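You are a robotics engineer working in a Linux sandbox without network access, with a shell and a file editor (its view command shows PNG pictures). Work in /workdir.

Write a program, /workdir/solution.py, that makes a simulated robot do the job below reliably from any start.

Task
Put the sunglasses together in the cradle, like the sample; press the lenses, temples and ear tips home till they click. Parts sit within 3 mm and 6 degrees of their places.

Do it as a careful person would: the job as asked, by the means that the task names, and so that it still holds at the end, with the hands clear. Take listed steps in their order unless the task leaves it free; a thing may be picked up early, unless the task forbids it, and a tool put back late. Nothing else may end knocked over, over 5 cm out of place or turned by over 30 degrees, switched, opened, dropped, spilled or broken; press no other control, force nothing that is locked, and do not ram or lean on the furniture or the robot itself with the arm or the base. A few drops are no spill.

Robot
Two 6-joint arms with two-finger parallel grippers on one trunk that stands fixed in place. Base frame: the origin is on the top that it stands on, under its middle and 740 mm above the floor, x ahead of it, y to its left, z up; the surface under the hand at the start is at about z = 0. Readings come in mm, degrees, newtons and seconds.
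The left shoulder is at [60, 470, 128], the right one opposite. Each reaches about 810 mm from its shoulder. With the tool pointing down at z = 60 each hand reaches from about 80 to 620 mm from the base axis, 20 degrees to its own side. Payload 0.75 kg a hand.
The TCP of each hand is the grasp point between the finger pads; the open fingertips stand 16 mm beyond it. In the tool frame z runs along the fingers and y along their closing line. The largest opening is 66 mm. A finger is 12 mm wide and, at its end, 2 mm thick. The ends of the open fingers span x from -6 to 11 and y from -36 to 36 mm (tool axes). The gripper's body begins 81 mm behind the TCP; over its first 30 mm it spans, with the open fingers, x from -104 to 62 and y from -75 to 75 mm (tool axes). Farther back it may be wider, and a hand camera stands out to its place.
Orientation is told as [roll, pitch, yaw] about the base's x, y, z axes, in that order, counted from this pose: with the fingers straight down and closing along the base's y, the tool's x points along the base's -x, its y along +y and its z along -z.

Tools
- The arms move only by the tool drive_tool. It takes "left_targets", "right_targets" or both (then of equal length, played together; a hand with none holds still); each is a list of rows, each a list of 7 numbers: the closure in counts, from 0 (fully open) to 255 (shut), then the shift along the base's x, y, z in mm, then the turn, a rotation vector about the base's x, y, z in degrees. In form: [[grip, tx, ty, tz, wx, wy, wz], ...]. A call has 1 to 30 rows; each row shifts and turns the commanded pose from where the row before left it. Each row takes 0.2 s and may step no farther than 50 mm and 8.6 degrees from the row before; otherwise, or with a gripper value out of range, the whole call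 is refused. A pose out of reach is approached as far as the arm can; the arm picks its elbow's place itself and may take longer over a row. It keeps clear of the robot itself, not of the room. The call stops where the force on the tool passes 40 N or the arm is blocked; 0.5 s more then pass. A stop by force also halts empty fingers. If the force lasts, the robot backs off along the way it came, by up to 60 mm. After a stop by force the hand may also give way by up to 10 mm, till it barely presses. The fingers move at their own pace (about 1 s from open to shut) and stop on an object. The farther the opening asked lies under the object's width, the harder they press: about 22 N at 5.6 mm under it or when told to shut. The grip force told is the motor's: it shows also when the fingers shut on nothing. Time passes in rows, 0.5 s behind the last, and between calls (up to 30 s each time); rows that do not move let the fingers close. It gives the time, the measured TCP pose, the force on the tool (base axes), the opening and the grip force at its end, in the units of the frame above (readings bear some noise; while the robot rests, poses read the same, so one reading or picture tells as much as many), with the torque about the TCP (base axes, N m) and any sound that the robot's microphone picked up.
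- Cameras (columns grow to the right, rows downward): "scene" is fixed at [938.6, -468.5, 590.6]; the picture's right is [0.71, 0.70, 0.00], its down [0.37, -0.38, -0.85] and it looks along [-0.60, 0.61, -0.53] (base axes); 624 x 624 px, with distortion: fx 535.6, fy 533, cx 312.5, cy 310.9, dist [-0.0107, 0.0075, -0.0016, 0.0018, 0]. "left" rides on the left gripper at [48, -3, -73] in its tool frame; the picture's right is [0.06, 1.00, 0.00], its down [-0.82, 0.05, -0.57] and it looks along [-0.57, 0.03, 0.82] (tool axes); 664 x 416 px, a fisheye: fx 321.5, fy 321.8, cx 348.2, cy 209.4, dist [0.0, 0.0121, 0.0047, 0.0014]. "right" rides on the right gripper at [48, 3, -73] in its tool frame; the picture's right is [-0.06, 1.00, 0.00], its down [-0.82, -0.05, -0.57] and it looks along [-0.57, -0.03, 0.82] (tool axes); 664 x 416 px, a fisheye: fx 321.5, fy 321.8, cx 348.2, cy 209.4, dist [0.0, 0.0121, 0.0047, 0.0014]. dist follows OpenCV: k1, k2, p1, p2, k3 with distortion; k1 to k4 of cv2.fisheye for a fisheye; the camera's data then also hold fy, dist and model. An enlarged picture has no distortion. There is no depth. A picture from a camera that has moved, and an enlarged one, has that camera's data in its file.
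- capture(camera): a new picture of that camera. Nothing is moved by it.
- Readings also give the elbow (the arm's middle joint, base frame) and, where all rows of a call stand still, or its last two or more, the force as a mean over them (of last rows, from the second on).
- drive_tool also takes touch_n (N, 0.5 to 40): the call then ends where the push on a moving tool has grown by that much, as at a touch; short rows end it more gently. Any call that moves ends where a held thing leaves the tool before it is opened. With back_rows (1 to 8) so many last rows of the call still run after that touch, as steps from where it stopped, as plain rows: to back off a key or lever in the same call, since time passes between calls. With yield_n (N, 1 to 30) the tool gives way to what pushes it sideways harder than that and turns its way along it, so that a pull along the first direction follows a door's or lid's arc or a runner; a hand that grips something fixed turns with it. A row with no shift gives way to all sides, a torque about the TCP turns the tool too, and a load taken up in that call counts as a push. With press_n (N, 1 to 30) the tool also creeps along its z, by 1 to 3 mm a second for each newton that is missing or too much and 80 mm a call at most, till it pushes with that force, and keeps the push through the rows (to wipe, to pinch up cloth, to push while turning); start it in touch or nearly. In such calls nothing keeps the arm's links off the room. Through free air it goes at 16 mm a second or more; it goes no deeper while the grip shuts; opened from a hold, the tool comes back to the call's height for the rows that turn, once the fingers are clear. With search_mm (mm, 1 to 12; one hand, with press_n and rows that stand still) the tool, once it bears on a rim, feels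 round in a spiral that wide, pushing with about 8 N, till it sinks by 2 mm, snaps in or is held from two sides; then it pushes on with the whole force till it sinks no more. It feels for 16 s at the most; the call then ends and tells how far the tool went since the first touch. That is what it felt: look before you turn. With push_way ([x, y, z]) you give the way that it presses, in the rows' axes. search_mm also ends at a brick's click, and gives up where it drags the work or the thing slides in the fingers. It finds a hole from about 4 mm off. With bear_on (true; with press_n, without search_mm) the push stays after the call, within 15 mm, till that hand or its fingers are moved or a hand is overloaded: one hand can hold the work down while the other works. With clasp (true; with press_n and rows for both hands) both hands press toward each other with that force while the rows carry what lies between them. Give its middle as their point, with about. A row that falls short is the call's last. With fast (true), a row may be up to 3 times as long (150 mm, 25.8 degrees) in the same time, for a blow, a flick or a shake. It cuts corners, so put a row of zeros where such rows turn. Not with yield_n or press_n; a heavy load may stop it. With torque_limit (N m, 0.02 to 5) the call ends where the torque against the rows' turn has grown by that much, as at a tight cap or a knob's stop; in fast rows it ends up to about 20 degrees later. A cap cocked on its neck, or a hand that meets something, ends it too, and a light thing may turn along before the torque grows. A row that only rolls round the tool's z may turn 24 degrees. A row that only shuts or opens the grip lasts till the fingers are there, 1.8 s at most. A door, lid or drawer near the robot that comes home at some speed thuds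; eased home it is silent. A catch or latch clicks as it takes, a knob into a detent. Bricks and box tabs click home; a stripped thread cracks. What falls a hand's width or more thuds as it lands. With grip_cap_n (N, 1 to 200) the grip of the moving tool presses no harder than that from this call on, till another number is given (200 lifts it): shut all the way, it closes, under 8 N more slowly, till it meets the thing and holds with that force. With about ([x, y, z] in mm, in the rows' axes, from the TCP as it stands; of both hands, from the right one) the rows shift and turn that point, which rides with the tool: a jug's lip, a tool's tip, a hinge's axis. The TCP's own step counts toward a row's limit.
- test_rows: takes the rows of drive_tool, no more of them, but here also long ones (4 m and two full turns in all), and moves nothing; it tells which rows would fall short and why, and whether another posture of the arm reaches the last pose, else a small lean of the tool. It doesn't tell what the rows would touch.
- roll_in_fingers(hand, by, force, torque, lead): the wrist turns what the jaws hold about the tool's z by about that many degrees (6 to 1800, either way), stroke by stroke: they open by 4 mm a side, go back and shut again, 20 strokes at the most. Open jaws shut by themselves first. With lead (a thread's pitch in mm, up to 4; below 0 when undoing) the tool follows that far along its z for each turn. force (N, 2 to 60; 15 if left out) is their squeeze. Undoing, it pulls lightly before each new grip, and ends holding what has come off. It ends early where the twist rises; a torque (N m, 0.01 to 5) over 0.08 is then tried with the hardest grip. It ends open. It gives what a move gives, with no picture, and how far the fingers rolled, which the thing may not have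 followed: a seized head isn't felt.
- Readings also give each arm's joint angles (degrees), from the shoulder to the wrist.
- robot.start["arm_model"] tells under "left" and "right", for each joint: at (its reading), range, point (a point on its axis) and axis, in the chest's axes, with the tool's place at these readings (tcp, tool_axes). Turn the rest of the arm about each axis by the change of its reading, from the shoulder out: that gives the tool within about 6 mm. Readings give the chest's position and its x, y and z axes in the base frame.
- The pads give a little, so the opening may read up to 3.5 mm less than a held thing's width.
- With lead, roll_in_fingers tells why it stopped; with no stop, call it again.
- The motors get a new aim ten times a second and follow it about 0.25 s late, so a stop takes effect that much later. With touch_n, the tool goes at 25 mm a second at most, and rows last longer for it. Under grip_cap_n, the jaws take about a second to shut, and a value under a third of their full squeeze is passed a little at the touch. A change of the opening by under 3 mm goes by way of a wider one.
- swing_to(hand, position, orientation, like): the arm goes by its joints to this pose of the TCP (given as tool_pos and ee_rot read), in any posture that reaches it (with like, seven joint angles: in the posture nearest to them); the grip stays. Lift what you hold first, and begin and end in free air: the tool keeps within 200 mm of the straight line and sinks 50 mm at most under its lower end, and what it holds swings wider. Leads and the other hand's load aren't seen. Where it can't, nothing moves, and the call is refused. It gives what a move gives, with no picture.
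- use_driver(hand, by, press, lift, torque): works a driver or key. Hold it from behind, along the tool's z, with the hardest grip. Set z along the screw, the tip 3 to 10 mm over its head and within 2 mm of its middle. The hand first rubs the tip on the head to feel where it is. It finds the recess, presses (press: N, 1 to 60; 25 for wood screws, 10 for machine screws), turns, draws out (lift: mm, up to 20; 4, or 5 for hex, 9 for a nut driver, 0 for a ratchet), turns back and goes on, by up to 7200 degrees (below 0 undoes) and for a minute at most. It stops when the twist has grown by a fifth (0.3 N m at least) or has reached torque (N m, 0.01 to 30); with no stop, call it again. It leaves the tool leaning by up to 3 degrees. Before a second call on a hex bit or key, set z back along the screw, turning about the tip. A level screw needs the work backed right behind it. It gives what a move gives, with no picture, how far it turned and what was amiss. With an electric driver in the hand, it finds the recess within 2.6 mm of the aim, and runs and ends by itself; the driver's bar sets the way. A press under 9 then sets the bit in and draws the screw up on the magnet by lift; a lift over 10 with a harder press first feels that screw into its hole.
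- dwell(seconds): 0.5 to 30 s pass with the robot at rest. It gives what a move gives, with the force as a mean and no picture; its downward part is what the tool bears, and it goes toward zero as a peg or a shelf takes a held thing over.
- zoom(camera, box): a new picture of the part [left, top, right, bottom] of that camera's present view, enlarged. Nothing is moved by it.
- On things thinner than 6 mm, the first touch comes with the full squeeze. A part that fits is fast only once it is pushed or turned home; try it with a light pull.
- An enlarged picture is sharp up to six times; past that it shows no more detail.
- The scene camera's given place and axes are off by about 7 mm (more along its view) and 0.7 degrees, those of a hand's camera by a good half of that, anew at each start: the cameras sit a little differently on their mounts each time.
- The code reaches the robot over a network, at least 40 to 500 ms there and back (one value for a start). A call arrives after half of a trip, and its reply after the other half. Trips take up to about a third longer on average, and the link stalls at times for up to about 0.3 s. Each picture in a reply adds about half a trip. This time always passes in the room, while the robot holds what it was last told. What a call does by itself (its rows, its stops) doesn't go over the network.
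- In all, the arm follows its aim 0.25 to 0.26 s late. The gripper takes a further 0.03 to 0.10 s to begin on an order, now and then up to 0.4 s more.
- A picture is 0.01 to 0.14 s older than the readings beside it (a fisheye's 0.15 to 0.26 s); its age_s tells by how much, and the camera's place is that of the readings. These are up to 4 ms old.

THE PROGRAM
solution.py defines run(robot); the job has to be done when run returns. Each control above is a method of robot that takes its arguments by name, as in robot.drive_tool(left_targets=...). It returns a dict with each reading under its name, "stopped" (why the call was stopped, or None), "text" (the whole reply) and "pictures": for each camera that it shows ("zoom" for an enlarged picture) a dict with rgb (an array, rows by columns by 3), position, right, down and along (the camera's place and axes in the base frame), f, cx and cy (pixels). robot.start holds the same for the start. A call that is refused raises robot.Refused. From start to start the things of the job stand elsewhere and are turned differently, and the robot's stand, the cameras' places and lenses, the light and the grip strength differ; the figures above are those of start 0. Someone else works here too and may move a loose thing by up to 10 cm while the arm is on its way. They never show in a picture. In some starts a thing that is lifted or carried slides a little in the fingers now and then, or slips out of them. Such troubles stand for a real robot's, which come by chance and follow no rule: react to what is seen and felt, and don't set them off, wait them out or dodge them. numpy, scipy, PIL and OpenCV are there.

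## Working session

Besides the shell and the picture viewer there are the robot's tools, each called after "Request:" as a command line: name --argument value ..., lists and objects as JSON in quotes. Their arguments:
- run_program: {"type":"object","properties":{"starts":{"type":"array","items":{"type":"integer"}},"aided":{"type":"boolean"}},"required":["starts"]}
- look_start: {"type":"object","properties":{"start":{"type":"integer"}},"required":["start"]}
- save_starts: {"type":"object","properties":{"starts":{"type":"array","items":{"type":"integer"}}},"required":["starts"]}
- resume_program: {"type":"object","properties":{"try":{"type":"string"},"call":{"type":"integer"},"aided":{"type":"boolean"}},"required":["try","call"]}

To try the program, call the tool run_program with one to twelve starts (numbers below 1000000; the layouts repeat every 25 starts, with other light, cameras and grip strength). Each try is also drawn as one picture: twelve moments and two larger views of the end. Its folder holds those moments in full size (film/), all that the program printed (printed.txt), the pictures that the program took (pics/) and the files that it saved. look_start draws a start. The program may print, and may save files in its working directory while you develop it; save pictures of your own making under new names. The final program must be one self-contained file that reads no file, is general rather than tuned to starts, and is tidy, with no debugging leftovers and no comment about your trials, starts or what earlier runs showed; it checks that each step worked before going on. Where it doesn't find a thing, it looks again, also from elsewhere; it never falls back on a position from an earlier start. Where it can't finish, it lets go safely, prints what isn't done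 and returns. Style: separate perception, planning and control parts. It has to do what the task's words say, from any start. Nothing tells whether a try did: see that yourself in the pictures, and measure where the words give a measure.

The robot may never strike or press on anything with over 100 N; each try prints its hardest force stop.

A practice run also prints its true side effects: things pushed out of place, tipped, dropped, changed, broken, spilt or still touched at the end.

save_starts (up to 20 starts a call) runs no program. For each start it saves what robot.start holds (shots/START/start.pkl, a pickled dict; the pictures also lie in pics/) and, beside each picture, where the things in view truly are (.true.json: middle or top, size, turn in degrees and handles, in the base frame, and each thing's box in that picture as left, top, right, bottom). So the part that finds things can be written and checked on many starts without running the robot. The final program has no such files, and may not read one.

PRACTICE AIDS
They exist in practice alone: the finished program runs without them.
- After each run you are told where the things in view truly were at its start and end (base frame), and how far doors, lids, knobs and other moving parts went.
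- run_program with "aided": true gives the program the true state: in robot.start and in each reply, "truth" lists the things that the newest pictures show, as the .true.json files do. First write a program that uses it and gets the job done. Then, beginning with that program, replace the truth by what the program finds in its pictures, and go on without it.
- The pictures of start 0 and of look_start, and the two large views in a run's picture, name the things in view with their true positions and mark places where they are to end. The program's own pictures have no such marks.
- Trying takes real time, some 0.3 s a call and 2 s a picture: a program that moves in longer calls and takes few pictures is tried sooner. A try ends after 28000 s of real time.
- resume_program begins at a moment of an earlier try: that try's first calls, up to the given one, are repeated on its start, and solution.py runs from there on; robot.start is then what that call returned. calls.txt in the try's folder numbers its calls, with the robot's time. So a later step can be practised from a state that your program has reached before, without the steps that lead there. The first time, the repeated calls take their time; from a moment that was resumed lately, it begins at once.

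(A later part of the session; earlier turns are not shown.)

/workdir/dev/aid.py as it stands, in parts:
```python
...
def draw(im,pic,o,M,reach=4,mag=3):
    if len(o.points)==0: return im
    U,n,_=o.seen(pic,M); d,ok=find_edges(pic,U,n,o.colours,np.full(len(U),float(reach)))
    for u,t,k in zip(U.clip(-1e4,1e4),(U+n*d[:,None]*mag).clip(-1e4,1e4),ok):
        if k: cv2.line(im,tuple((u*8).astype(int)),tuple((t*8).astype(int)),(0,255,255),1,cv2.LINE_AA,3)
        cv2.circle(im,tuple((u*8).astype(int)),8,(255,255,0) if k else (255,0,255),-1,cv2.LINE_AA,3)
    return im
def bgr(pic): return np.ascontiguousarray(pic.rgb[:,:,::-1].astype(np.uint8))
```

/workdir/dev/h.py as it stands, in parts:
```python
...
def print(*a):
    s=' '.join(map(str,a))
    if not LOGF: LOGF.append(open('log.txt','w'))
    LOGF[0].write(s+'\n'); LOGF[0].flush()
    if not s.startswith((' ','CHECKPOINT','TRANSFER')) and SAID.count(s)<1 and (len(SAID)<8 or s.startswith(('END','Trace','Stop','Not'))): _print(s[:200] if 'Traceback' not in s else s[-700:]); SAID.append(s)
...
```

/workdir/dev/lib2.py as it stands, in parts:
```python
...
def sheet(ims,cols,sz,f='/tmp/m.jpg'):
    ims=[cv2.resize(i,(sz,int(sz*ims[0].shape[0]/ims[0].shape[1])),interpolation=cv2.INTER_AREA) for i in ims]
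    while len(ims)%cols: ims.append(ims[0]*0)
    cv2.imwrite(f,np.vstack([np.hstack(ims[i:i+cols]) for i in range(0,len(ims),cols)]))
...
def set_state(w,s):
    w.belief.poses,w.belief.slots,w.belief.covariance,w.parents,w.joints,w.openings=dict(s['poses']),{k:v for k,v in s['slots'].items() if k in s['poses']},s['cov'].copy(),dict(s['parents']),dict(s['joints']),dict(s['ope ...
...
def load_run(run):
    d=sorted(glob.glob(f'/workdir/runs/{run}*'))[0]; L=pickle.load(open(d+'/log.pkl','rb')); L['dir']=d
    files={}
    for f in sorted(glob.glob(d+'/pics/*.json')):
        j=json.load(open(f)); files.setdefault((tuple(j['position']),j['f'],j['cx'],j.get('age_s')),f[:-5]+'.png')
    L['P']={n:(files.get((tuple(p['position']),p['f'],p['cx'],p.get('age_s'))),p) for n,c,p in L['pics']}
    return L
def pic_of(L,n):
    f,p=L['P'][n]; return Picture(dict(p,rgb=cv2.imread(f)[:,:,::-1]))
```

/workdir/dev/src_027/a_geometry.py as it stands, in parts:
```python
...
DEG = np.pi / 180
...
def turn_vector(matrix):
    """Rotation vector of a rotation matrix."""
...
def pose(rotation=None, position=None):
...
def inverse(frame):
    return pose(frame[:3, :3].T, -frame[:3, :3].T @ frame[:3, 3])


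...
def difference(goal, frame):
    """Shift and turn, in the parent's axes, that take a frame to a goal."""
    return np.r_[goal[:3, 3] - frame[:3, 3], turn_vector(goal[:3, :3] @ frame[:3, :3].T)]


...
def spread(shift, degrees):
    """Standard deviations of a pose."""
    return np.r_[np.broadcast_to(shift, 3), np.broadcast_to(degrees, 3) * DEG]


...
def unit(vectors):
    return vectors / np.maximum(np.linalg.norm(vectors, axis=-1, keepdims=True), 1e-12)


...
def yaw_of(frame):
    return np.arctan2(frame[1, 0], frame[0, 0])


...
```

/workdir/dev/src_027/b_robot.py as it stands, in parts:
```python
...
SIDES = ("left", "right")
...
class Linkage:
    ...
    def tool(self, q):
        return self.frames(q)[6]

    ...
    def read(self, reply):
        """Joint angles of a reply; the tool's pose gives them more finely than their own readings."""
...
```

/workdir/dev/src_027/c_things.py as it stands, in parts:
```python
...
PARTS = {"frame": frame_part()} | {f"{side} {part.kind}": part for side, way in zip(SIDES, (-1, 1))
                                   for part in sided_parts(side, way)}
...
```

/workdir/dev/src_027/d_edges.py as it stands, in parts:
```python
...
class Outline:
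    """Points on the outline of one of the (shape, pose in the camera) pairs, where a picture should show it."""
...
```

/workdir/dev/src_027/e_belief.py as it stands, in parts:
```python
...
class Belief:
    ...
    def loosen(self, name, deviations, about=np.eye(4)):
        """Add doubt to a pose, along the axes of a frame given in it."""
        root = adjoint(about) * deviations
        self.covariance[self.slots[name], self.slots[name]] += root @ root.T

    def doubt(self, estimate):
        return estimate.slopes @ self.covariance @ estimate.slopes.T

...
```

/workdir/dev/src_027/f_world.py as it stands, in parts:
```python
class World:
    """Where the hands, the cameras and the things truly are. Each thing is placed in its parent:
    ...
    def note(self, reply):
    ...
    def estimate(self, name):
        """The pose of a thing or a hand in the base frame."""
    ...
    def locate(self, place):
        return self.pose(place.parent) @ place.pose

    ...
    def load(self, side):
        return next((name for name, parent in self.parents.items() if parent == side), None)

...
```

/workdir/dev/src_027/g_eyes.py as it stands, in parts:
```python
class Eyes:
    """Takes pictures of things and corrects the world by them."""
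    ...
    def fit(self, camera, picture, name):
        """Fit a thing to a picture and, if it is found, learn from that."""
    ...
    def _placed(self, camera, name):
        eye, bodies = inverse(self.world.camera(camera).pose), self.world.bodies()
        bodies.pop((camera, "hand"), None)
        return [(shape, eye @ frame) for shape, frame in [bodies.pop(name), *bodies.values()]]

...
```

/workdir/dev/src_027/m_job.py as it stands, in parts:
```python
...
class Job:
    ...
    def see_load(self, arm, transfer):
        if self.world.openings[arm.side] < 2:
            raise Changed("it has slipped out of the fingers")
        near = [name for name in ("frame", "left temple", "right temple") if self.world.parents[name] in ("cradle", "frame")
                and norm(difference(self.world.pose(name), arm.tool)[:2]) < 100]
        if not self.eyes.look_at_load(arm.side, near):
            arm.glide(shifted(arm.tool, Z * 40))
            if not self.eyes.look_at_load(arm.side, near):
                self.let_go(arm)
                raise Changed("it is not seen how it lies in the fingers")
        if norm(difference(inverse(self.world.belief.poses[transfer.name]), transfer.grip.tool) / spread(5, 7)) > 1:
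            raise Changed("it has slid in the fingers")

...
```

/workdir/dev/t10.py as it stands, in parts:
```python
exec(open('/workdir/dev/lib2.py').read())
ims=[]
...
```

```bash
cd /workdir && cat > dev/t11.py <<'EOF'
# twist of mounted temples as each later picture shows it
exec(open('/workdir/dev/lib2.py').read())
ims=[]
for run in sys.argv[1:]:
  L=load_run(run); w=World(L['start'])
  class R: start=L['start']
  e=Eyes(R,w)
  for name in ('left temple','right temple'):
    out=[]
    for S in L['studies']:
        if 'prior' not in S or S['state']['parents'].get(name)!='frame': continue
        set_state(w,S['state']); pic=pic_of(L,S['n']); w.belief.loosen(name,spread(0.2,(0.3,0.3,5)))
        f=e.fit(S['camera'],pic,name)
        if f.found:
            sd=np.sqrt(w.belief.doubt(w.estimate(name))[5,5])/DEG
            if sd<3:
                out.append(f"{S['n']}{S['camera'][0]} {f.support:.2f} {yaw_of(w.pose(name))/DEG:.1f}±{sd:.1f} (f{yaw_of(w.pose('frame'))/DEG:.1f})")
                pl=e._placed(S['camera'],name); im=draw(bgr(pic),pic,Outline(pic,pl),pl[0][1]); cv2.putText(im,f"{S['n']} {name}",(5,25),0,.8,(0,255,255),2); ims.append(im)
    print(run,name,' | '.join(out))
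sheet(ims[:12],4,400)
EOF
python3 dev/t11.py 028_start133 028_start116 028_start130 028_start148
```

```text
028_start133 left temple 306l 0.91 -73.5±0.8 (f-72.7) | 329l 0.84 -66.5±2.3 (f-72.6) | 332l 0.83 -73.3±1.9 (f-72.7)
028_start133 right temple 268l 0.89 -74.9±1.1 (f-72.8) | 347l 1.00 -74.1±2.8 (f-72.4) | 405l 1.00 -68.7±2.3 (f-70.5)
028_start116 left temple 344l 0.92 -2.8±0.6 (f-2.3) | 407l 0.88 -4.0±1.1 (f-1.8) | 410l 0.85 -3.9±1.1 (f-1.9) | 429l 0.83 -4.1±2.0 (f-2.0)
028_start116 right temple 306l 1.00 -4.0±0.8 (f-3.0) | 364s 0.98 -2.5±2.7 (f-2.2) | 371s 0.99 -2.2±2.6 (f-2.0) | 373l 1.00 -2.3±1.6 (f-2.0) | 376l 1.00 -2.0±1.4 (f-2.0) | 384s 0.98 -2.2±2.8 (f-1.9)
028_start130 left temple 256l 0.93 -171.5±0.7 (f-170.5) | 276s 0.97 -170.7±2.8 (f-170.4) | 311s 0.97 -170.7±2.0 (f-171.5) | 313l 1.00 -169.4±2.4 (f-171.7) | 316l 1.00 -169.9±2.3 (f-171.7) | 326s 1.00 -171.5±2.5 (f-171.8)
028_start130 right temple 226l 0.95 -171.5±0.6 (f-170.7) | 244s 0.96 -171.7±2.5 (f-170.8) | 276s 1.00 -171.7±3.0 (f-170.7) | 278l 0.99 -172.2±0.9 (f-171.1) | 281l 0.93 -173.0±0.8 (f-171.1) | 293l 0.97 -172.7±2.5 (f-171.4)
028_start148 left temple 279r 0.94 -53.1±0.6 (f-55.0) | 374s 0.97 -52.6±2.1 (f-55.1) | 376r 1.00 -52.8±0.8 (f-55.2) | 379r 0.97 -52.5±0.9 (f-55.2) | 391s 0.94 -52.3±2.3 (f-55.1) | 393r 1.00 -52.7±0.6 (f-55.1)
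028_start148 right temple 246r 0.87 -52.3±1.0 (f-54.8) | 356r 0.89 -53.0±2.0 (f-55.3)
```

View /tmp/m.jpg

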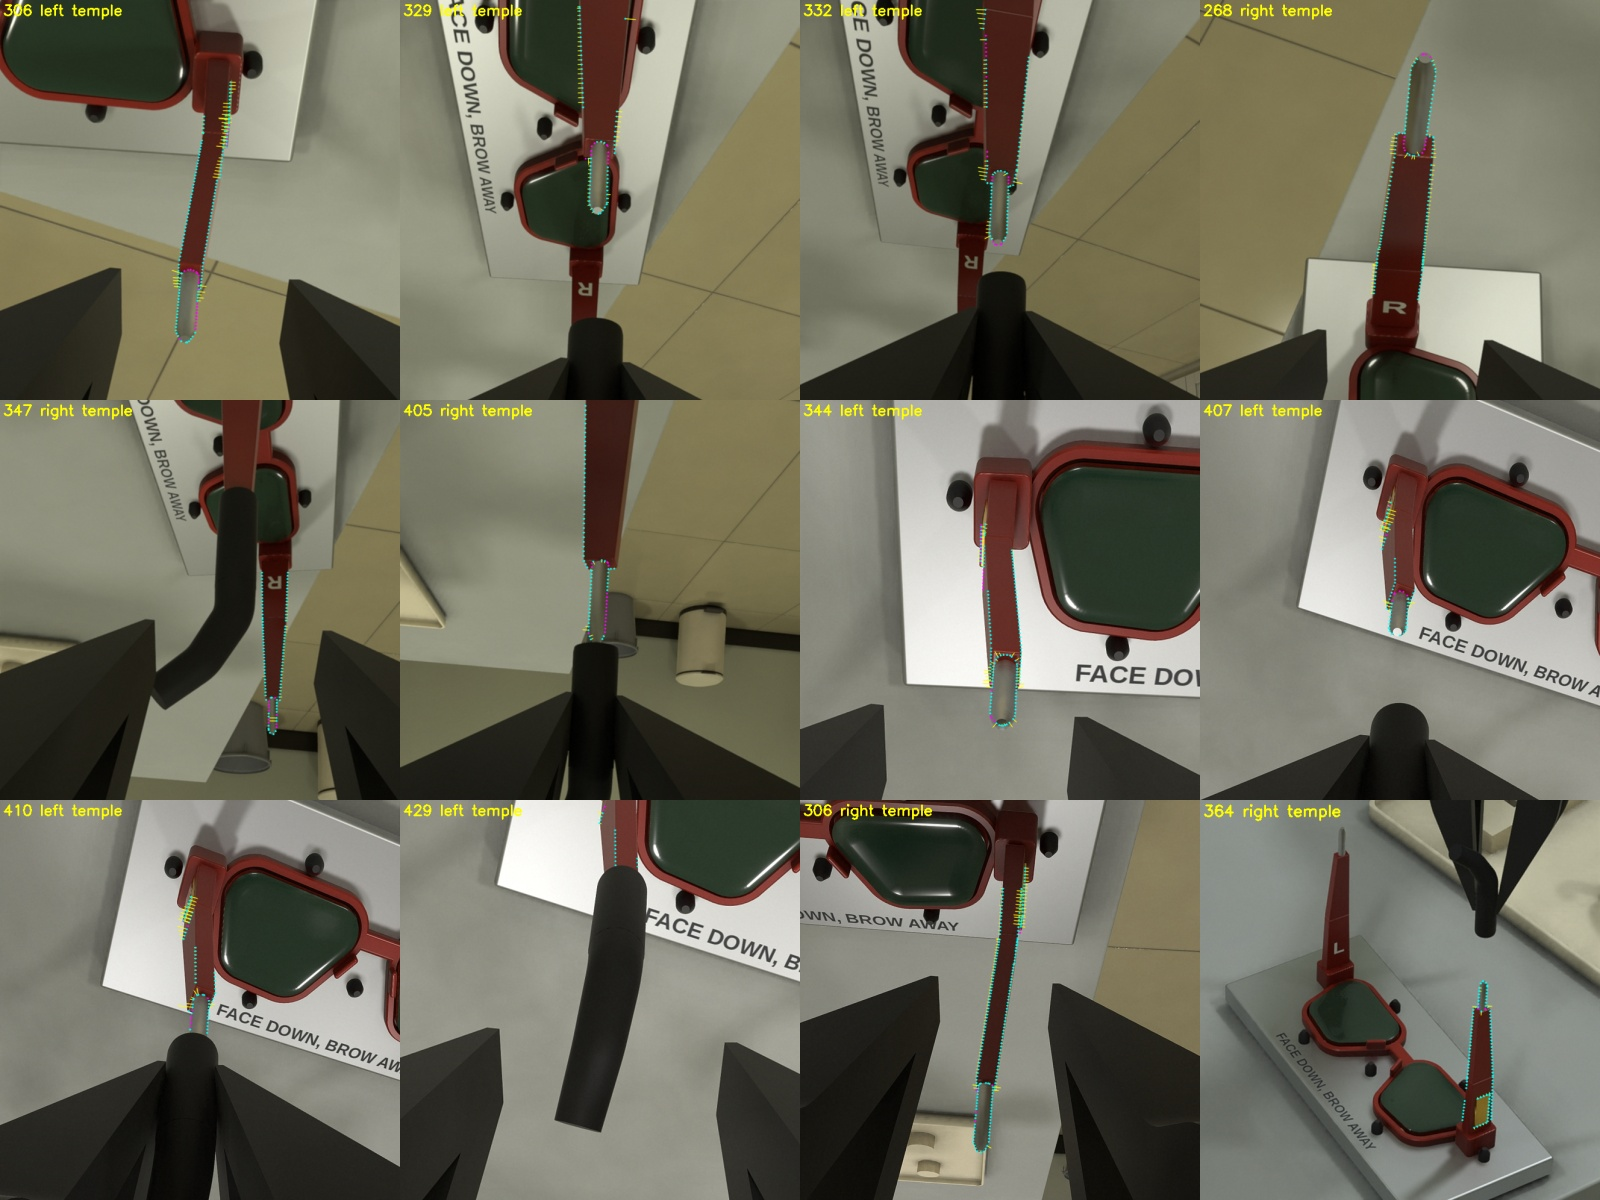

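```bash
cd /workdir && cat > dev/t12.py <<'EOF'
exec(open('/workdir/dev/lib2.py').read())
for d in sorted(sum([glob.glob(f'/workdir/runs/{a}*') for a in sys.argv[1:]],[])):
    L=pickle.load(open(d+'/log.pkl','rb')); w=World(L['start'])
    R={n:r for n,k,a,r in L['log'] if 'left_tool_pos' in r}; ns=sorted(R)
    for a,b in zip(ns,ns[1:]):
      for h in SIDES:
        if 7<R[a][h+'_gripper_width']<11 and R[b][h+'_gripper_width']>14:
            B=[s for s in L['studies'] if s['n']<a][-1]; set_state(w,B['state']); p=w.load(h)
            if not p or PARTS[p].kind!='ear tip': continue
            G=w.locate(PARTS[p].seat); T=w.tool(h); y=unit(T[:3,1]*(1,1,0)); A=np.array([np.cross(y,Z),y,Z])
            e0=difference(w.pose(p),G); w.note(R[a]); e=difference(w.pose(p),G); w.note(R[b]); e1=difference(w.pose(p),G)
            after=[l.strip() for l in open(d+'/log.txt') if (m:=re.match(r'\s*\[(\d+)\] . sees',l)) and b<int(m[1])<b+6]
            print(d[-12:],a,p[0],'lean',round(np.arcsin(-(inverse(G)@T)[2,0])/DEG),'head',round(np.arctan2(*(inverse(G)@T)[1::-1,1])/DEG),'hover',(A@e0[3:]/DEG).round(1),'snap',(A@e[:3]).round(1),(A@e[3:]/DEG).round(1),'rel',(A@(e1-e)[:3]).round(1),(A@(e1-e)[3:]/DEG).round(1),'|',*[re.findall(r'(\S+) *\] tr',x)[:1] for x in after])
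EOF
python3 dev/t12.py 024 027 028
```

```text
024_start107 333 l lean 0 head 16 hover [-0.5 -0.   0.1] snap [ 0.2  0.5 -0.1] [ 0.3  0.1 -0.1] rel [ 0.3  0.3 -1.7] [ 0.1 -0.  -0.1] | ['-0.1']
024_start107 368 r lean 35 head 90 hover [-0.1  0.5 -0.6] snap [-0.4  0.1  0.2] [-0.5  0.  -0.2] rel [-1.  -0.7 -9.7] [-0.3  1.1  0.1] | ['1.2']
024_start111 322 r lean 36 head -89 hover [0.1 0.1 0.3] snap [ 0.7 -0.8 -0.1] [-0.4  0.  -0.3] rel [-1.2 -0.4 -4.4] [ 0.   0.4 -0.1] | ['-0.6'] ['-6.2'] ['-6.7']
024_start111 358 l lean 44 head -120 hover [-0.   0.3  0.1] snap [-2.3  0.6  0.4] [-0.1  1.9  0.2] rel [ -2.2  -1.9 -10.7] [-0.5  1.1 -0.2] | ['0.1']
024_start117 336 r lean 37 head 42 hover [ 0.   0.1 -0.4] snap [-0.4 -0.3  0.7] [0.1 0.1 0.1] rel [-2.2 -1.6 -6.9] [-0.7  0.7  0.1] | ['0.5']
024_start117 370 l lean -1 head 179 hover [-0.1  0.1  0. ] snap [ 0.6 -0.8  0. ] [-0.3 -0.   0. ] rel [ 0.8  0.6 -2.9] [ 0.5 -0.2 -0.1] | ['-0.']
027_start102 381 l lean 26 head -45 hover [-0.1  0.2 -0.1] snap [ 0.1  0.5 -0.1] [ 0.4  0.9 -0.2] rel [-0.6  0.4  0.1] [0.1 0.2 0.1] | ['-1.9'] ['1.']
027_start102 419 r lean -1 head 16 hover [-0.  -0.  -0.1] snap [ 0.5 -0.9  0.2] [ 0.3 -0.  -0.2] rel [-0.1  1.4 -0.1] [ 0.5  0.1 -0. ] | [] ['0.1']
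027_start114 317 l lean 27 head -15 hover [-0.3  0.5  0. ] snap [-0.6  0.   0.3] [ 0.3 -0.5  0. ] rel [-2.7  0.6 -5.5] [0.1 0.8 0. ] | ['0.1'] ['0.1']
027_start114 351 r lean 28 head 0 hover [-0.   0.3 -0.3] snap [ 0.2 -0.8  0.4] [ 0.2 -1.2 -0.2] rel [-1.6 -0.2 -3.4] [-0.3  0.5  0.1] | ['-0.1'] ['-0.']
027_start115 303 r lean 17 head 30 hover [-0.1  0.5 -0.3] snap [-0.5  0.7  0.2] [ 0.  -0.2  0.1] rel [-1.4 -0.5 -3.9] [-0.2  0.7  0. ] | ['0.1'] ['-0.1']
027_start115 367 l lean 9 head -15 hover [-0.3  0.1 -0.2] snap [0.  0.2 0.2] [-0.5  0.2 -0.8] rel [-1.9 -2.3 -3.1] [-0.6  0.5 -0.1] | ['-0.4'] ['-0.5']
028_start116 380 r lean 28 head 54 hover [0.1 0.2 0.3] snap [ 0.1  0.1 -0.2] [-0.1 -1.3 -0.2] rel [-0.3  0.5 -3.4] [0.1 0.1 0. ] | ['-0.5'] ['0.4']
028_start116 423 l lean 8 head 15 hover [-0.1  0.2 -0.2] snap [-0.1  0.   0.1] [ 0.1 -0.5 -0.6] rel [-1.8 -0.2 -2.5] [-0.1  0.3  0. ] | ['-0.4'] ['-0.1']
028_start130 287 r lean 36 head -165 hover [-0.1  0.2 -0. ] snap [-1.   0.1  0.7] [-0.  -0.3 -0.2] rel [-0.6 -1.  -6. ] [-0.2  0.5 -0. ] | ['-0.3'] ['0.']
028_start130 322 l lean 45 head -119 hover [ 0.6  0.8 -0. ] snap [-0.9  0.2  0.3] [0.1 0.3 0.4] rel [-1.8  0.9 -4. ] [0.2 0.6 0.2] | ['1.2'] ['-0.']
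028_start133 338 l lean 37 head 95 hover [-0.  -0.1  0. ] snap [-1.9 -0.8  0.4] [ 0.1 -1.1  0.2] rel [-1.9 -0.4 -6.6] [-0.4  1.   0.2] | ['-8.7'] ['-1.1']
028_start133 408 r lean 55 head 76 hover [-0.7  0.7 -0.1] snap [ 0.6  0.3 -0. ] [-0.6 -0.3  0.4] rel [-0.3  0.4 -0.9] [0.  0.2 0. ] | ['0.4'] ['0.']
028_start138 300 r lean 45 head 15 hover [-0.4  0.8 -0.1] snap [-0.5  0.1  0.1] [ 0.1 -0.6  0.2] rel [-2.8  0.9 -9. ] [0.3 1.  0. ] | ['0.6'] ['-0.3']
028_start138 334 l lean 36 head 14 hover [ 0.2  0.7 -0.3] snap [-0.5  0.2  0.2] [0.1 0.3 0.2] rel [ -1.6   0.6 -10.1] [-0.   0.8  0.3] | ['0.2'] ['-0.1']
028_start146 289 r lean 46 head 31 hover [-0.1 -0.  -0.1] snap [-0.9  0.4  0.2] [-0.7  1.1 -0.1] rel [-0.2  1.3  0.1] [ 0.3  0.1 -0. ] | ['0.3'] ['-0.3']
028_start146 323 l lean 36 head 14 hover [0.1 0.2 0.1] snap [ 0.1 -0.1 -0.4] [ 0.2 -0.9 -0.1] rel [-1.3 -0.8 -6.4] [-0.1  0.7 -0.2] | ['0.3'] ['-0.3']
028_start148 350 r lean -45 head -74 hover [0.4 0.3 0.4] snap [ 0.1 -0.1 -1. ] [-0.1 -0.4  0.6] rel [ 0.6 -0.3 -3.1] [ 0.  -0.1  0.1] | ['0.4'] ['0.6']
028_start148 387 l lean 9 head -167 hover [-0.3  0.4 -0.5] snap [0.4 0.  0.3] [ 0.4 -0.8 -0.5] rel [-1.4 -1.  -4.7] [-0.4  0.6 -0. ] | [] ['-1.1']
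```

```bash
cd /workdir && cat > solution.py <<'EOF'
import pickle
def run(robot):
    L=pickle.load(open('/workdir/runs/028_start133/log.pkl','rb'))
    box=[a for n,k,a,r in L['log'] if n==342][0]
    for n,k,a,r in L['log']:
        if 332<n<=341 and k=='drive_tool':
            r=robot.drive_tool(**a); h=[l for l in r['text'].split('\n') if 'heard' in l]
            t=robot.zoom(**box)['truth']
            print(n,h,[(x['name'],x['centre'],x['yaw']) for x in t if x['name'] in('ear tip','left temple') and x['centre'][1]<100])
EOF
```

```text
(no output)
```

Request:
resume_program --try "028_start133" --call 332 --aided true

```text
start 133: the program ran to its end; ended at 403 s after 16 calls; force stops 0; side effects: none; picture: runs/029_start133/film.png
truly, at the start (base frame, mm): frame cradle middle [466.0, -26.0, 11.0], turned -73.0 degrees; sunglasses frame middle [401.0, -335.0, 14.0], turned 91.0 degrees; left tinted lens middle [326.0, -309.0, 19.0], turned 91.0 degrees; right tinted lens middle [328.0, -398.0, 19.0], turned 91.0 degrees; left temple middle [336.0, 184.0, 62.0], turned 118.0 degrees; right temple middle [299.0, 254.0, 62.0], turned 118.0 degrees; ear tip middle [418.0, 226.0, 41.0], turned 118.0 degrees; ear tip middle [381.0, 297.0, 41.0], turned 118.0 degrees; job tray middle [357.0, 240.0, 14.0], turned 118.0 degrees; job tray middle [283.0, -355.0, 8.0], turned 91.0 degrees; mounted sample middle [61.0, -186.0, 90.0], turned 52.0 degrees
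truly, at the end (base frame, mm): frame cradle middle [466.0, -26.0, 11.0], turned -73.0 degrees; sunglasses frame middle [467.0, -25.0, 21.0], turned -73.0 degrees; left tinted lens middle [456.0, 8.0, 19.0], turned -73.0 degrees; right tinted lens middle [477.0, -58.0, 19.0], turned -72.0 degrees; left temple middle [456.0, 43.0, 71.0], turned -73.0 degrees; right temple middle [497.0, -87.0, 71.0], turned -72.0 degrees; ear tip middle [450.0, 40.0, 134.0], turned -85.0 degrees; ear tip middle [383.0, 296.0, 41.0], turned 117.0 degrees; job tray middle [359.0, 239.0, 14.0], turned 117.0 degrees; job tray middle [283.0, -355.0, 8.0], turned 91.0 degrees; mounted sample middle [61.0, -186.0, 90.0], turned 52.0 degrees
333 [] [('left temple', [456.0, 43.0, 71.0], -73.0), ('ear tip', [450.0, 39.0, 155.0], -85.0)]
334 [] [('left temple', [456.0, 43.0, 71.0], -73.0), ('ear tip', [450.0, 39.0, 155.0], -85.0)]
335 [] [('left temple', [456.0, 43.0, 71.0], -73.0), ('ear tip', [450.0, 40.0, 147.0], -85.0)]
336 [] [('left temple', [456.0, 43.0, 71.0], -73.0), ('ear tip', [450.0, 39.0, 140.0], -85.0)]
337 [] [('left temple', [456.0, 43.0, 71.0], -73.0), ('ear tip', [449.0, 40.0, 136.0], -85.0)]
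338 ['heard: snap'] [('left temple', [455.0, 44.0, 71.0], -73.0), ('ear tip', [448.0, 41.0, 134.0], -85.0)]
339 [] [('left temple', [456.0, 43.0, 71.0], -73.0), ('ear tip', [450.0, 40.0, 134.0], -85.0)]
340 [] [('left temple', [456.0, 43.0, 71.0], -73.0), ('ear tip', [450.0, 40.0, 134.0], -85.0)]
```

```bash
cd /workdir && cat > dev/t13.py <<'EOF'
exec(open('/workdir/dev/lib2.py').read())
ims=[]
for d in sorted(sum([glob.glob(f'/workdir/runs/{a}*') for a in sys.argv[1:]],[])):
    L=pickle.load(open(d+'/log.pkl','rb')); w=World(L['start'])
    for p in ('left ear tip','right ear tip'):
        S=[s for s in L['studies'] if s['state']['parents'].get(p) in SIDES]
        if not S: continue
        P0=S[0]['state']['poses'][p]; out=[]
        for s in S[1:]:
            set_state(w,s['state']); out.append(f"{s['n']}{s['camera'][0]} {turn_vector(inverse(P0)@w.belief.poses[p])[2]/DEG:.1f}±{np.sqrt(w.belief.doubt(w.belief[p])[5,5])/DEG:.1f}")
        T=inverse(P0); print(d[-12:],p[0],'lean',round(np.arcsin(-T[2,0])/DEG),'head',round(np.arctan2(*T[1::-1,1])/DEG),out[0],'|',*out[3:4],'|',out[-1])
EOF
python3 dev/t13.py 023 024 027 028
```

```text
023_start109 l lean 0 head 15 312s -0.1±0.5 | 317r -0.0±0.5 | 317r -0.0±0.5
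023_start109 r lean 28 head 61 281s 2.3±0.9 | 286r 2.3±0.8 | 286r 2.3±0.8
023_start111 l lean 45 head -120 330s -1.0±1.5 | 335l -1.0±1.6 | 393l -1.9±1.1
023_start111 r lean 17 head -165 296s 0.2±0.7 | 301l 0.7±0.7 | 301l 0.7±0.7
023_start113 l lean 36 head 15 332s 1.2±0.5 | 337l 1.4±0.4 | 337l 1.4±0.4
023_start113 r lean 45 head 15 299s -0.2±0.5 | 304l -0.0±0.4 | 304l -0.0±0.4
023_start121 l lean 28 head 15 307s -0.7±0.5 | 312l -0.7±0.4 | 312l -0.7±0.4
023_start121 r lean 36 head 30 268s -3.4±0.6 | 273l -3.5±0.6 | 273l -3.5±0.6
024_start107 l lean 0 head 15 324s -0.2±0.5 | 329l -0.2±0.4 | 329l -0.2±0.4
024_start107 r lean 35 head 90 358s 0.0±2.4 | 363l -0.4±2.3 | 363l -0.4±2.3
024_start111 l lean 45 head -119 346s -0.6±1.4 | 351l 1.0±1.4 | 351l 1.0±1.4
024_start111 r lean 35 head -90 311s -0.4±2.2 | 316l -1.0±2.2 | 316l -1.0±2.2
024_start117 l lean 0 head 180 358s 0.4±1.2 | 363r 0.4±1.0 | 363r 0.4±1.0
024_start117 r lean 36 head 45 327s -0.1±0.7 | 332r 2.9±0.6 | 332r 2.9±0.6
027_start102 l lean 27 head -45 370s -0.0±0.6 | 375l 0.3±0.6 | 375l 0.3±0.6
027_start102 r lean 0 head 15 405s -0.4±0.5 | 410l -0.4±0.4 | 410l -0.4±0.4
027_start114 l lean 27 head -15 303s -0.3±0.5 | 308l -0.2±0.4 | 308l -0.2±0.4
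027_start114 r lean 27 head 0 341s -0.6±0.5 | 346l -0.6±0.4 | 346l -0.6±0.4
027_start115 l lean 9 head -15 353s -0.2±0.4 | 358l -0.3±0.4 | 358l -0.3±0.4
027_start115 r lean 17 head 31 293s -0.2±0.6 | 298l 0.1±0.5 | 298l 0.1±0.5Traceback (most recent call last):
  File "/workdir/dev/t13.py", line 11, in <module>
    T=inverse(P0); print(d[-12:],p[0],'lean',round(np.arcsin(-T[2,0])/DEG),'head',round(np.arctan2(*T[1::-1,1])/DEG),out[0],'|',*out[3:4],'|',out[-1])
                                                                                                                     ~~~^^^
IndexError: list index out of range
```

```bash
cd /workdir && sed -i 's/if not S: continue/if len(S)<2: continue/' dev/t13.py && python3 dev/t13.py 028; python3 dev/p1.py 2>&1 | cut -c1-200
```

```text
028_start116 l lean 9 head 15 405s -0.3±0.5 | 410l -0.2±0.4 | 410l -0.2±0.4
028_start116 r lean 27 head 45 364s -1.7±0.7 | 369l -8.7±15.3 | 376l -8.5±0.8
028_start130 l lean 45 head -120 311s -1.0±1.4 | 316l -1.0±1.0 | 316l -1.0±1.0
028_start130 r lean 36 head -165 276s -0.2±0.5 | 281l -0.3±0.5 | 281l -0.3±0.5
028_start133 l lean 35 head 90 327s -0.1±2.5 | 332l -4.5±3.0 | 332l -4.5±3.0
028_start133 r lean 54 head 75 400s 0.5±2.1 | 405l -1.0±2.8 | 405l -1.0±2.8
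028_start138 l lean 36 head 15 324s 0.2±0.5 | 329l -0.0±0.5 | 329l -0.0±0.5
028_start138 r lean 45 head 15 289s 0.1±0.5 | 294l 0.3±0.5 | 294l 0.3±0.5
028_start146 l lean 36 head 15 313s 1.6±0.4 | 318l 1.7±0.4 | 318l 1.7±0.4
028_start146 r lean 46 head 30 272s -1.7±0.6 | 277l -1.6±0.6 | 277l -1.6±0.6
028_start148 l lean 9 head -166 374s 0.9±0.6 | 379r 0.9±0.6 | 379r 0.9±0.6
028_start148 r lean -44 head -75 341s 0.7±0.5 | 346r -0.3±0.6 | 346r -0.3±0.6
 0 |Fr17/22 0.9|Lr37/-0 2.5>Ll37/-4|Rr37/24 2.2|Rl6/10 0.6|Ll6/-0 0.4|Ll10/9 0.5|Rl10/9 0.6|4s
 1 |Fr17/-0 0.9|Lr37/-4 0.9|Rr37/-16 1.7|Rl12/-5 1.9|Ll6/-0 0.3|Rl10/27 0.9|Ll10/-0 0.4|4s
 2 |Fr17/-0 0.5|Lr37/-4 0.7|Rr37/-4 1.0|Rl6/-0 0.6|Ll13/15 1.1|Ll10/27 1.0|Rl10/-0 0.4|3s
 3 |Fl17/7 0.5|Lr37/8 0.9|Rr37/-0 0.7|Ll6/-0 0.6|Rl6/-0 0.4|Ll10/-0 0.4|Rl10/-0 0.8|3s
 4 |Fr17/-0 0.4|Lr37/-0 0.7|Rr37/8 1.0|Rl6/10 0.6|Ll6/-0 0.3|Ll10/9 0.5|Rl10/9 0.5|4s
 5 |Fr17/-0 0.5|Lr37/-8 1.2|Rr37/4 0.8|Rl6/20 1.2|Ll6/40 g45 3.4|Rl10/36 1.0|Ll10/45 g47 2.7|4s
 6 |Fl17/-0 0.4|Ll37/-4 0.9|Rl37/-20 2.3|Lr6/-0 0.6|Rr13/25 1.3|Lr10/-0 0.5|Rr10/45 1.7|3s
 7 |Fl17/-7 0.7|Lr37/-0 2.6>Ll37/4|Rr37/-0 3.1>Rl37/12|Ll6/5 0.6|Rl13/25 1.4|Ll10/-0 0.5|Rl10/35 1.2|6s
 8 |Fr17/15 1.1|Lr37/-24 g46 2.9|Rr37/-12 g47 1.7|Rl11/-45 5.2|Ll13/15 1.1|Rl10/-45 4.0|Ll10/35 1.1|4s
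 9 |Fl17/-0 0.4|Ll37/-4 0.9|Rl37/-20 2.2|Rr6/30 1.9|Lr6/-0 0.3|Rr10/27 0.8|Lr10/-0 0.5|3s
10 |Fr17/-0 2.0>Fl17/-0|Lr37/-0 2.5>Ll37/-0|Rr37/-0 2.5>Rl37/-4|Rl6/5 0.6|Ll6/-0 0.4|Ll10/9 0.5|Rl10/-0 0.4|10s
11 |Fr13/18 2.0|Lr50/16 2.8|Rr50/12 2.5|Rl13/15 1.0|Ll11/40 g45 4.5|Rl10/35 1.1|Ll10/45 2.1|4s
12 |Fr17/7 1.0|Lr37/-8 1.2|Rr37/4 0.8|Ll6/15 0.7|Rl6/5 0.4|Ll10/18 0.7|Rl10/18 0.6|3s
13 |Fr17/15 0.8|Lr37/-0 0.7|Rr37/4 0.9|Rl6/45 1.8|Ll6/35 1.1|Rl10/45 1.8|Ll10/36 1.4|2s
14 |Fr17/-0 0.3|Lr37/-4 0.7|Rr37/-0 0.7|Rl6/20 0.7|Ll6/20 0.7|Ll10/27 0.9|Rl10/27 0.8|3s
15 |Fr17/-0 0.5|Lr37/-4 0.7|Rr37/-0 0.7|Rl6/15 0.9|Ll6/5 0.4|Rl10/18 0.8|Ll10/9 0.5|3s
16 |Fr17/15 1.2|Lr37/16 g48 1.8|Rr50/20 2.9|Rl6/30 1.4|Ll6/5 0.4|Rl10/27 1.0|Ll10/9 0.5|3s
17 |Fl17/-0 0.4|Ll37/-4 0.9|Rl37/-8 1.0|Lr6/-0 0.6|Rr12/25 1.8|Rr10/36 1.6|Lr10/-0 0.4|4s
18 |Fr17/15 0.9|Lr37/-8 1.1|Rr37/-4 0.8|Rl6/-0 1.1|Ll6/-0 0.4|Rl10/-0 0.6|Ll10/-0 0.4|4s
19 |Fr17/-0 0.5|Lr37/-0 0.7|Rr37/-4 0.7|Ll6/15 0.7|Rl6/10 0.5|Ll10/18 0.8|Rl10/18 0.7|3s
20 |Fr17/-0 0.4|Lr37/4 0.8|Rr37/12 2.0|Rl6/10 1.1|Ll6/10 0.6|Ll10/18 0.8|Rl10/9 0.6|4s
21 |Fr17/-0 0.5|Lr37/4 0.8|Rr37/16 1.5|Rl6/50 2.0|Ll6/25 0.8|Rl10/45 1.7|Ll10/27 1.1|2s
22 |Fr17/22 1.2|Lr37/-4 0.7|Rr37/-16 3.6>Rr37/-4|Rl6/15 0.8|Ll6/15 0.8|Ll10/18 0.9|Rl10/9 0.6|5s
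23 |Fl17/7 0.9|Ll37/-12 1.3|Rl37/-16 3.5>Rl37/4|Rr12/-5 2.0|Lr6/-5 0.6|Rr10/18 1.2|Lr10/9 0.6|6s
24 |Fr17/-0 0.5|Lr37/-0 0.7|Rr37/-16 3.6>Rr37/-4|Rl6/15 1.3|Ll6/10 0.6|Ll10/18 0.7|Rl10/9 0.6|5s
```

```bash
cd /workdir && cat dev/sub.py && cat src/a_geometry.py src/b_robot.py | head -210
```

```text
def sub(f,a,b):
    f='/workdir/'+f; s=open(f).read(); assert s.count(a)==1,(f,a,s.count(a)); open(f,'w').write(s.replace(a,b))
import contextlib
import functools
import itertools
import re
from dataclasses import dataclass, replace

import cv2
import numpy as np
from scipy.spatial import ConvexHull, KDTree
from scipy.spatial.transform import Rotation

# ======================================================================================
# Geometry. Lengths are in mm, angles in radians, poses are 4 x 4 matrices.
# ======================================================================================

DEG = np.pi / 180
X, Y, Z = np.eye(3)


def turn(vector):
    """Rotation matrix of a rotation vector."""
    return cv2.Rodrigues(np.asarray(vector, float))[0]


def turn_vector(matrix):
    """Rotation vector of a rotation matrix."""
    skew = np.array([matrix[2, 1] - matrix[1, 2], matrix[0, 2] - matrix[2, 0], matrix[1, 0] - matrix[0, 1]]) / 2
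    sine, cosine = norm(skew), (matrix[0, 0] + matrix[1, 1] + matrix[2, 2] - 1) / 2
    if cosine < -0.9:
        return Rotation.from_matrix(matrix[:3, :3]).as_rotvec()
    return skew if sine < 1e-9 else skew * np.arctan2(sine, cosine) / sine


def pose(rotation=None, position=None):
    result = np.eye(4)
    if rotation is not None:
        result[:3, :3] = rotation
    if position is not None:
        result[:3, 3] = position
    return result


def flat_pose(x, y, z, yaw):
    return pose(turn(Z * yaw), (x, y, z))


def inverse(frame):
    return pose(frame[:3, :3].T, -frame[:3, :3].T @ frame[:3, 3])


def carry(frame, points):
    """Points given in a frame, in that frame's parent."""
    return np.asarray(points, float) @ frame[:3, :3].T + frame[:3, 3]


def shifted(frame, shift):
    return pose(frame[:3, :3], frame[:3, 3] + shift)


def backed(frame, distance):
    """The frame drawn back along its own z."""
    return shifted(frame, -distance * frame[:3, 2])


def nudged(frame, twist):
    """The frame shifted and turned along its own axes."""
    return frame @ pose(turn(twist[3:]), twist[:3])


def difference(goal, frame):
    """Shift and turn, in the parent's axes, that take a frame to a goal."""
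    return np.r_[goal[:3, 3] - frame[:3, 3], turn_vector(goal[:3, :3] @ frame[:3, :3].T)]


def adjoint(frame):
    """Takes a small shift and turn along a frame's own axes to its parent's."""
    result = np.zeros((6, 6))
    result[:3, :3] = result[3:, 3:] = frame[:3, :3]
    x, y, z = frame[:3, 3]
    result[:3, 3:] = np.array([[0, -z, y], [z, 0, -x], [-y, x, 0]]) @ frame[:3, :3]
    return result


def spread(shift, degrees):
    """Standard deviations of a pose."""
    return np.r_[np.broadcast_to(shift, 3), np.broadcast_to(degrees, 3) * DEG]


def norm(vector):
    return float(np.sqrt(np.dot(vector, vector)))


def unit(vectors):
    return vectors / np.maximum(np.linalg.norm(vectors, axis=-1, keepdims=True), 1e-12)


def facing(direction):
    """Some axes whose z runs along a direction."""
    along = unit(direction)
    across = unit(np.cross(along, np.eye(3)[np.abs(along).argmin()]))
    return np.c_[across, np.cross(along, across), along]


def wrapped(angle):
    return (angle + np.pi) % (2 * np.pi) - np.pi


def yaw_of(frame):
    return np.arctan2(frame[1, 0], frame[0, 0])


def upside_down(frame):
    return frame[2, 2] < -0.2


# ======================================================================================
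# Models: the robot.
# ======================================================================================

SIDES = ("left", "right")
OTHER_SIDE = {"left": "right", "right": "left"}
UPPER_ARM = np.array([59.55, 0.0, 300.0])
FOREARM, HAND_LENGTH = 300.0, 199.7
TOOL_DOWN = np.diag([-1.0, 1.0, -1.0])
FULL_OPENING = 66.0
CAMERA_SLANT = 26.0  # degrees between the fingers and the camera's line of sight to their tips
FINGERTIP, FINGERTIP_HALF_WIDTH = np.array([3.5, 0.0, 16.15]), 5.0
HAND_BODY = Shape([(corners, PLAIN) for corners in (
    box((-26, 26), (-75, 75), (-112, -81)), box((-32, 32), (-38, 38), (-215, -112)),
    box((-104, -26), (-26, 26), (-138, -81)), box((26, 64), (-15, 15), (-100, -66)))])
FOREARM_BODY = Shape([(box((-FOREARM, 20), (-35, 35), (-25, 25)), PLAIN)])
MAST_BALLS = np.array([(-0.3 * max(z - 70, 0), 0, z, np.interp(z, (55, 110), (55, 26))) for z in range(15, 640, 20)])


@functools.cache
def fingers(opening):
    tip = [(-1.5, -0.13, 16.0), (8.4, -0.02, 16.37), (-1.5, 1.7, 15.8), (8.4, 1.7, 16.17)]
    root = [(-21.8, 5.6, -40), (22, 5.6, -40), (-12, 28.9, -40), (18.56, 28.9, -40)]
    wedge, foot = np.array(tip + root), np.vstack([root, box((-26, 26), (5, 33), (-50, -81))])
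    return Shape([((corners + Y * opening / 2) * (1, way, 1), colour)
                  for corners, colour in ((wedge, BLACK), (foot, PLAIN)) for way in (1, -1)])


JAWS = Shape([(fingers(FULL_OPENING).points[:16], PLAIN)])


class Linkage:
    """Kinematics of one arm as its readings tell them. Its six joints turn about z, y, y, x, y and x."""

    AXES = np.array([Z, Y, Y, X, Y, X])
    STRAIGHT_AHEAD = np.array([0, 0, np.pi / 2, 0, 0, 0])
    LINKS = [pose(), pose(None, UPPER_ARM), pose(None, X * FOREARM), pose(), pose(),
             pose(turn(Y * np.pi / 2), X * HAND_LENGTH)]

    def __init__(self, start, side):
        model, used = start["arm_model"][side], [0, 1, 3, 4, 5, 6]
        self.side = side
        self.shoulder = np.array(model["point"][1]) + Z * round(start["chest position"][2])
        self.signs = np.where(self.AXES[:, 1] == 1, 1, np.sign(model["axis"][0][2]))
        self.limits = np.sort(np.array(model["range"])[used] * self.signs[:, None], 1) * DEG

    def steps(self, q):
        """From each joint to the next, and from the last to the tool."""
        return [pose(turn(axis * angle)) @ link for axis, angle, link in zip(self.AXES, q - self.STRAIGHT_AHEAD, self.LINKS)]

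    def frames(self, q):
        """The poses of the six joints and of the tool."""
        return np.array(list(itertools.accumulate(self.steps(q), np.matmul, initial=pose(None, self.shoulder))))

    def tool(self, q):
        return self.frames(q)[6]

    def jacobian(self, q, point=(0, 0, 0)):
        """Shift of a point given in the tool's frame, and the tool's turn, for each joint's radian."""
        frames = self.frames(q)
        spin = np.einsum("jab,jb->ja", frames[:6, :3, :3], self.AXES)
        return np.vstack([np.cross(spin, carry(frames[6], point) - frames[:6, :3, 3]).T, spin.T])

    def solve(self, tool, near=None):
        """Joint angles for a tool pose, elbow up; None if it is too far."""
        reach = tool[:3, 3] - tool[:3, 2] * HAND_LENGTH - self.shoulder
        span, upper = norm(reach), norm(UPPER_ARM)
        if not 50 < span < upper + FOREARM:
            return None
        lean = np.arctan2(np.hypot(reach[0], reach[1]), reach[2])
        waist = np.arctan2(reach[1], reach[0])
        lift = lean - np.arccos((span ** 2 + upper ** 2 - FOREARM ** 2) / (2 * span * upper))
        lift -= np.arctan2(UPPER_ARM[0], UPPER_ARM[2])
        slope = lean + np.arccos((span ** 2 + FOREARM ** 2 - upper ** 2) / (2 * span * FOREARM))
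        wrist = (turn(Z * waist) @ turn(Y * (slope - np.pi / 2))).T @ tool[:3, :3] @ self.LINKS[5][:3, :3].T
        q = np.array([waist, lift, slope - lift, np.arctan2(wrist[1, 0], -wrist[2, 0]),
                      np.arccos(np.clip(wrist[0, 0], -1, 1)), np.arctan2(wrist[0, 1], wrist[0, 2])])
        return q if near is None else near + wrapped(q - near)

    def read(self, reply):
        """Joint angles of a reply; the tool's pose gives them more finely than their own readings."""
        rotation = Rotation.from_euler("xyz", reply[self.side + "_ee_rot"], degrees=True).as_matrix()
        tool = pose(rotation @ TOOL_DOWN, reply[self.side + "_tool_pos"])
        q = np.delete(reply[self.side + "_joint angles"], 2) * DEG * self.signs
        weights = np.r_[np.full(3, 1 / 0.06), np.full(9, 1 / (0.04 * DEG))]
        system = np.vstack([self.jacobian(q), np.eye(6)]) * weights[:, None]
        return q + np.linalg.lstsq(system, np.r_[difference(tool, self.tool(q)), np.zeros(6)] * weights)[0]
```

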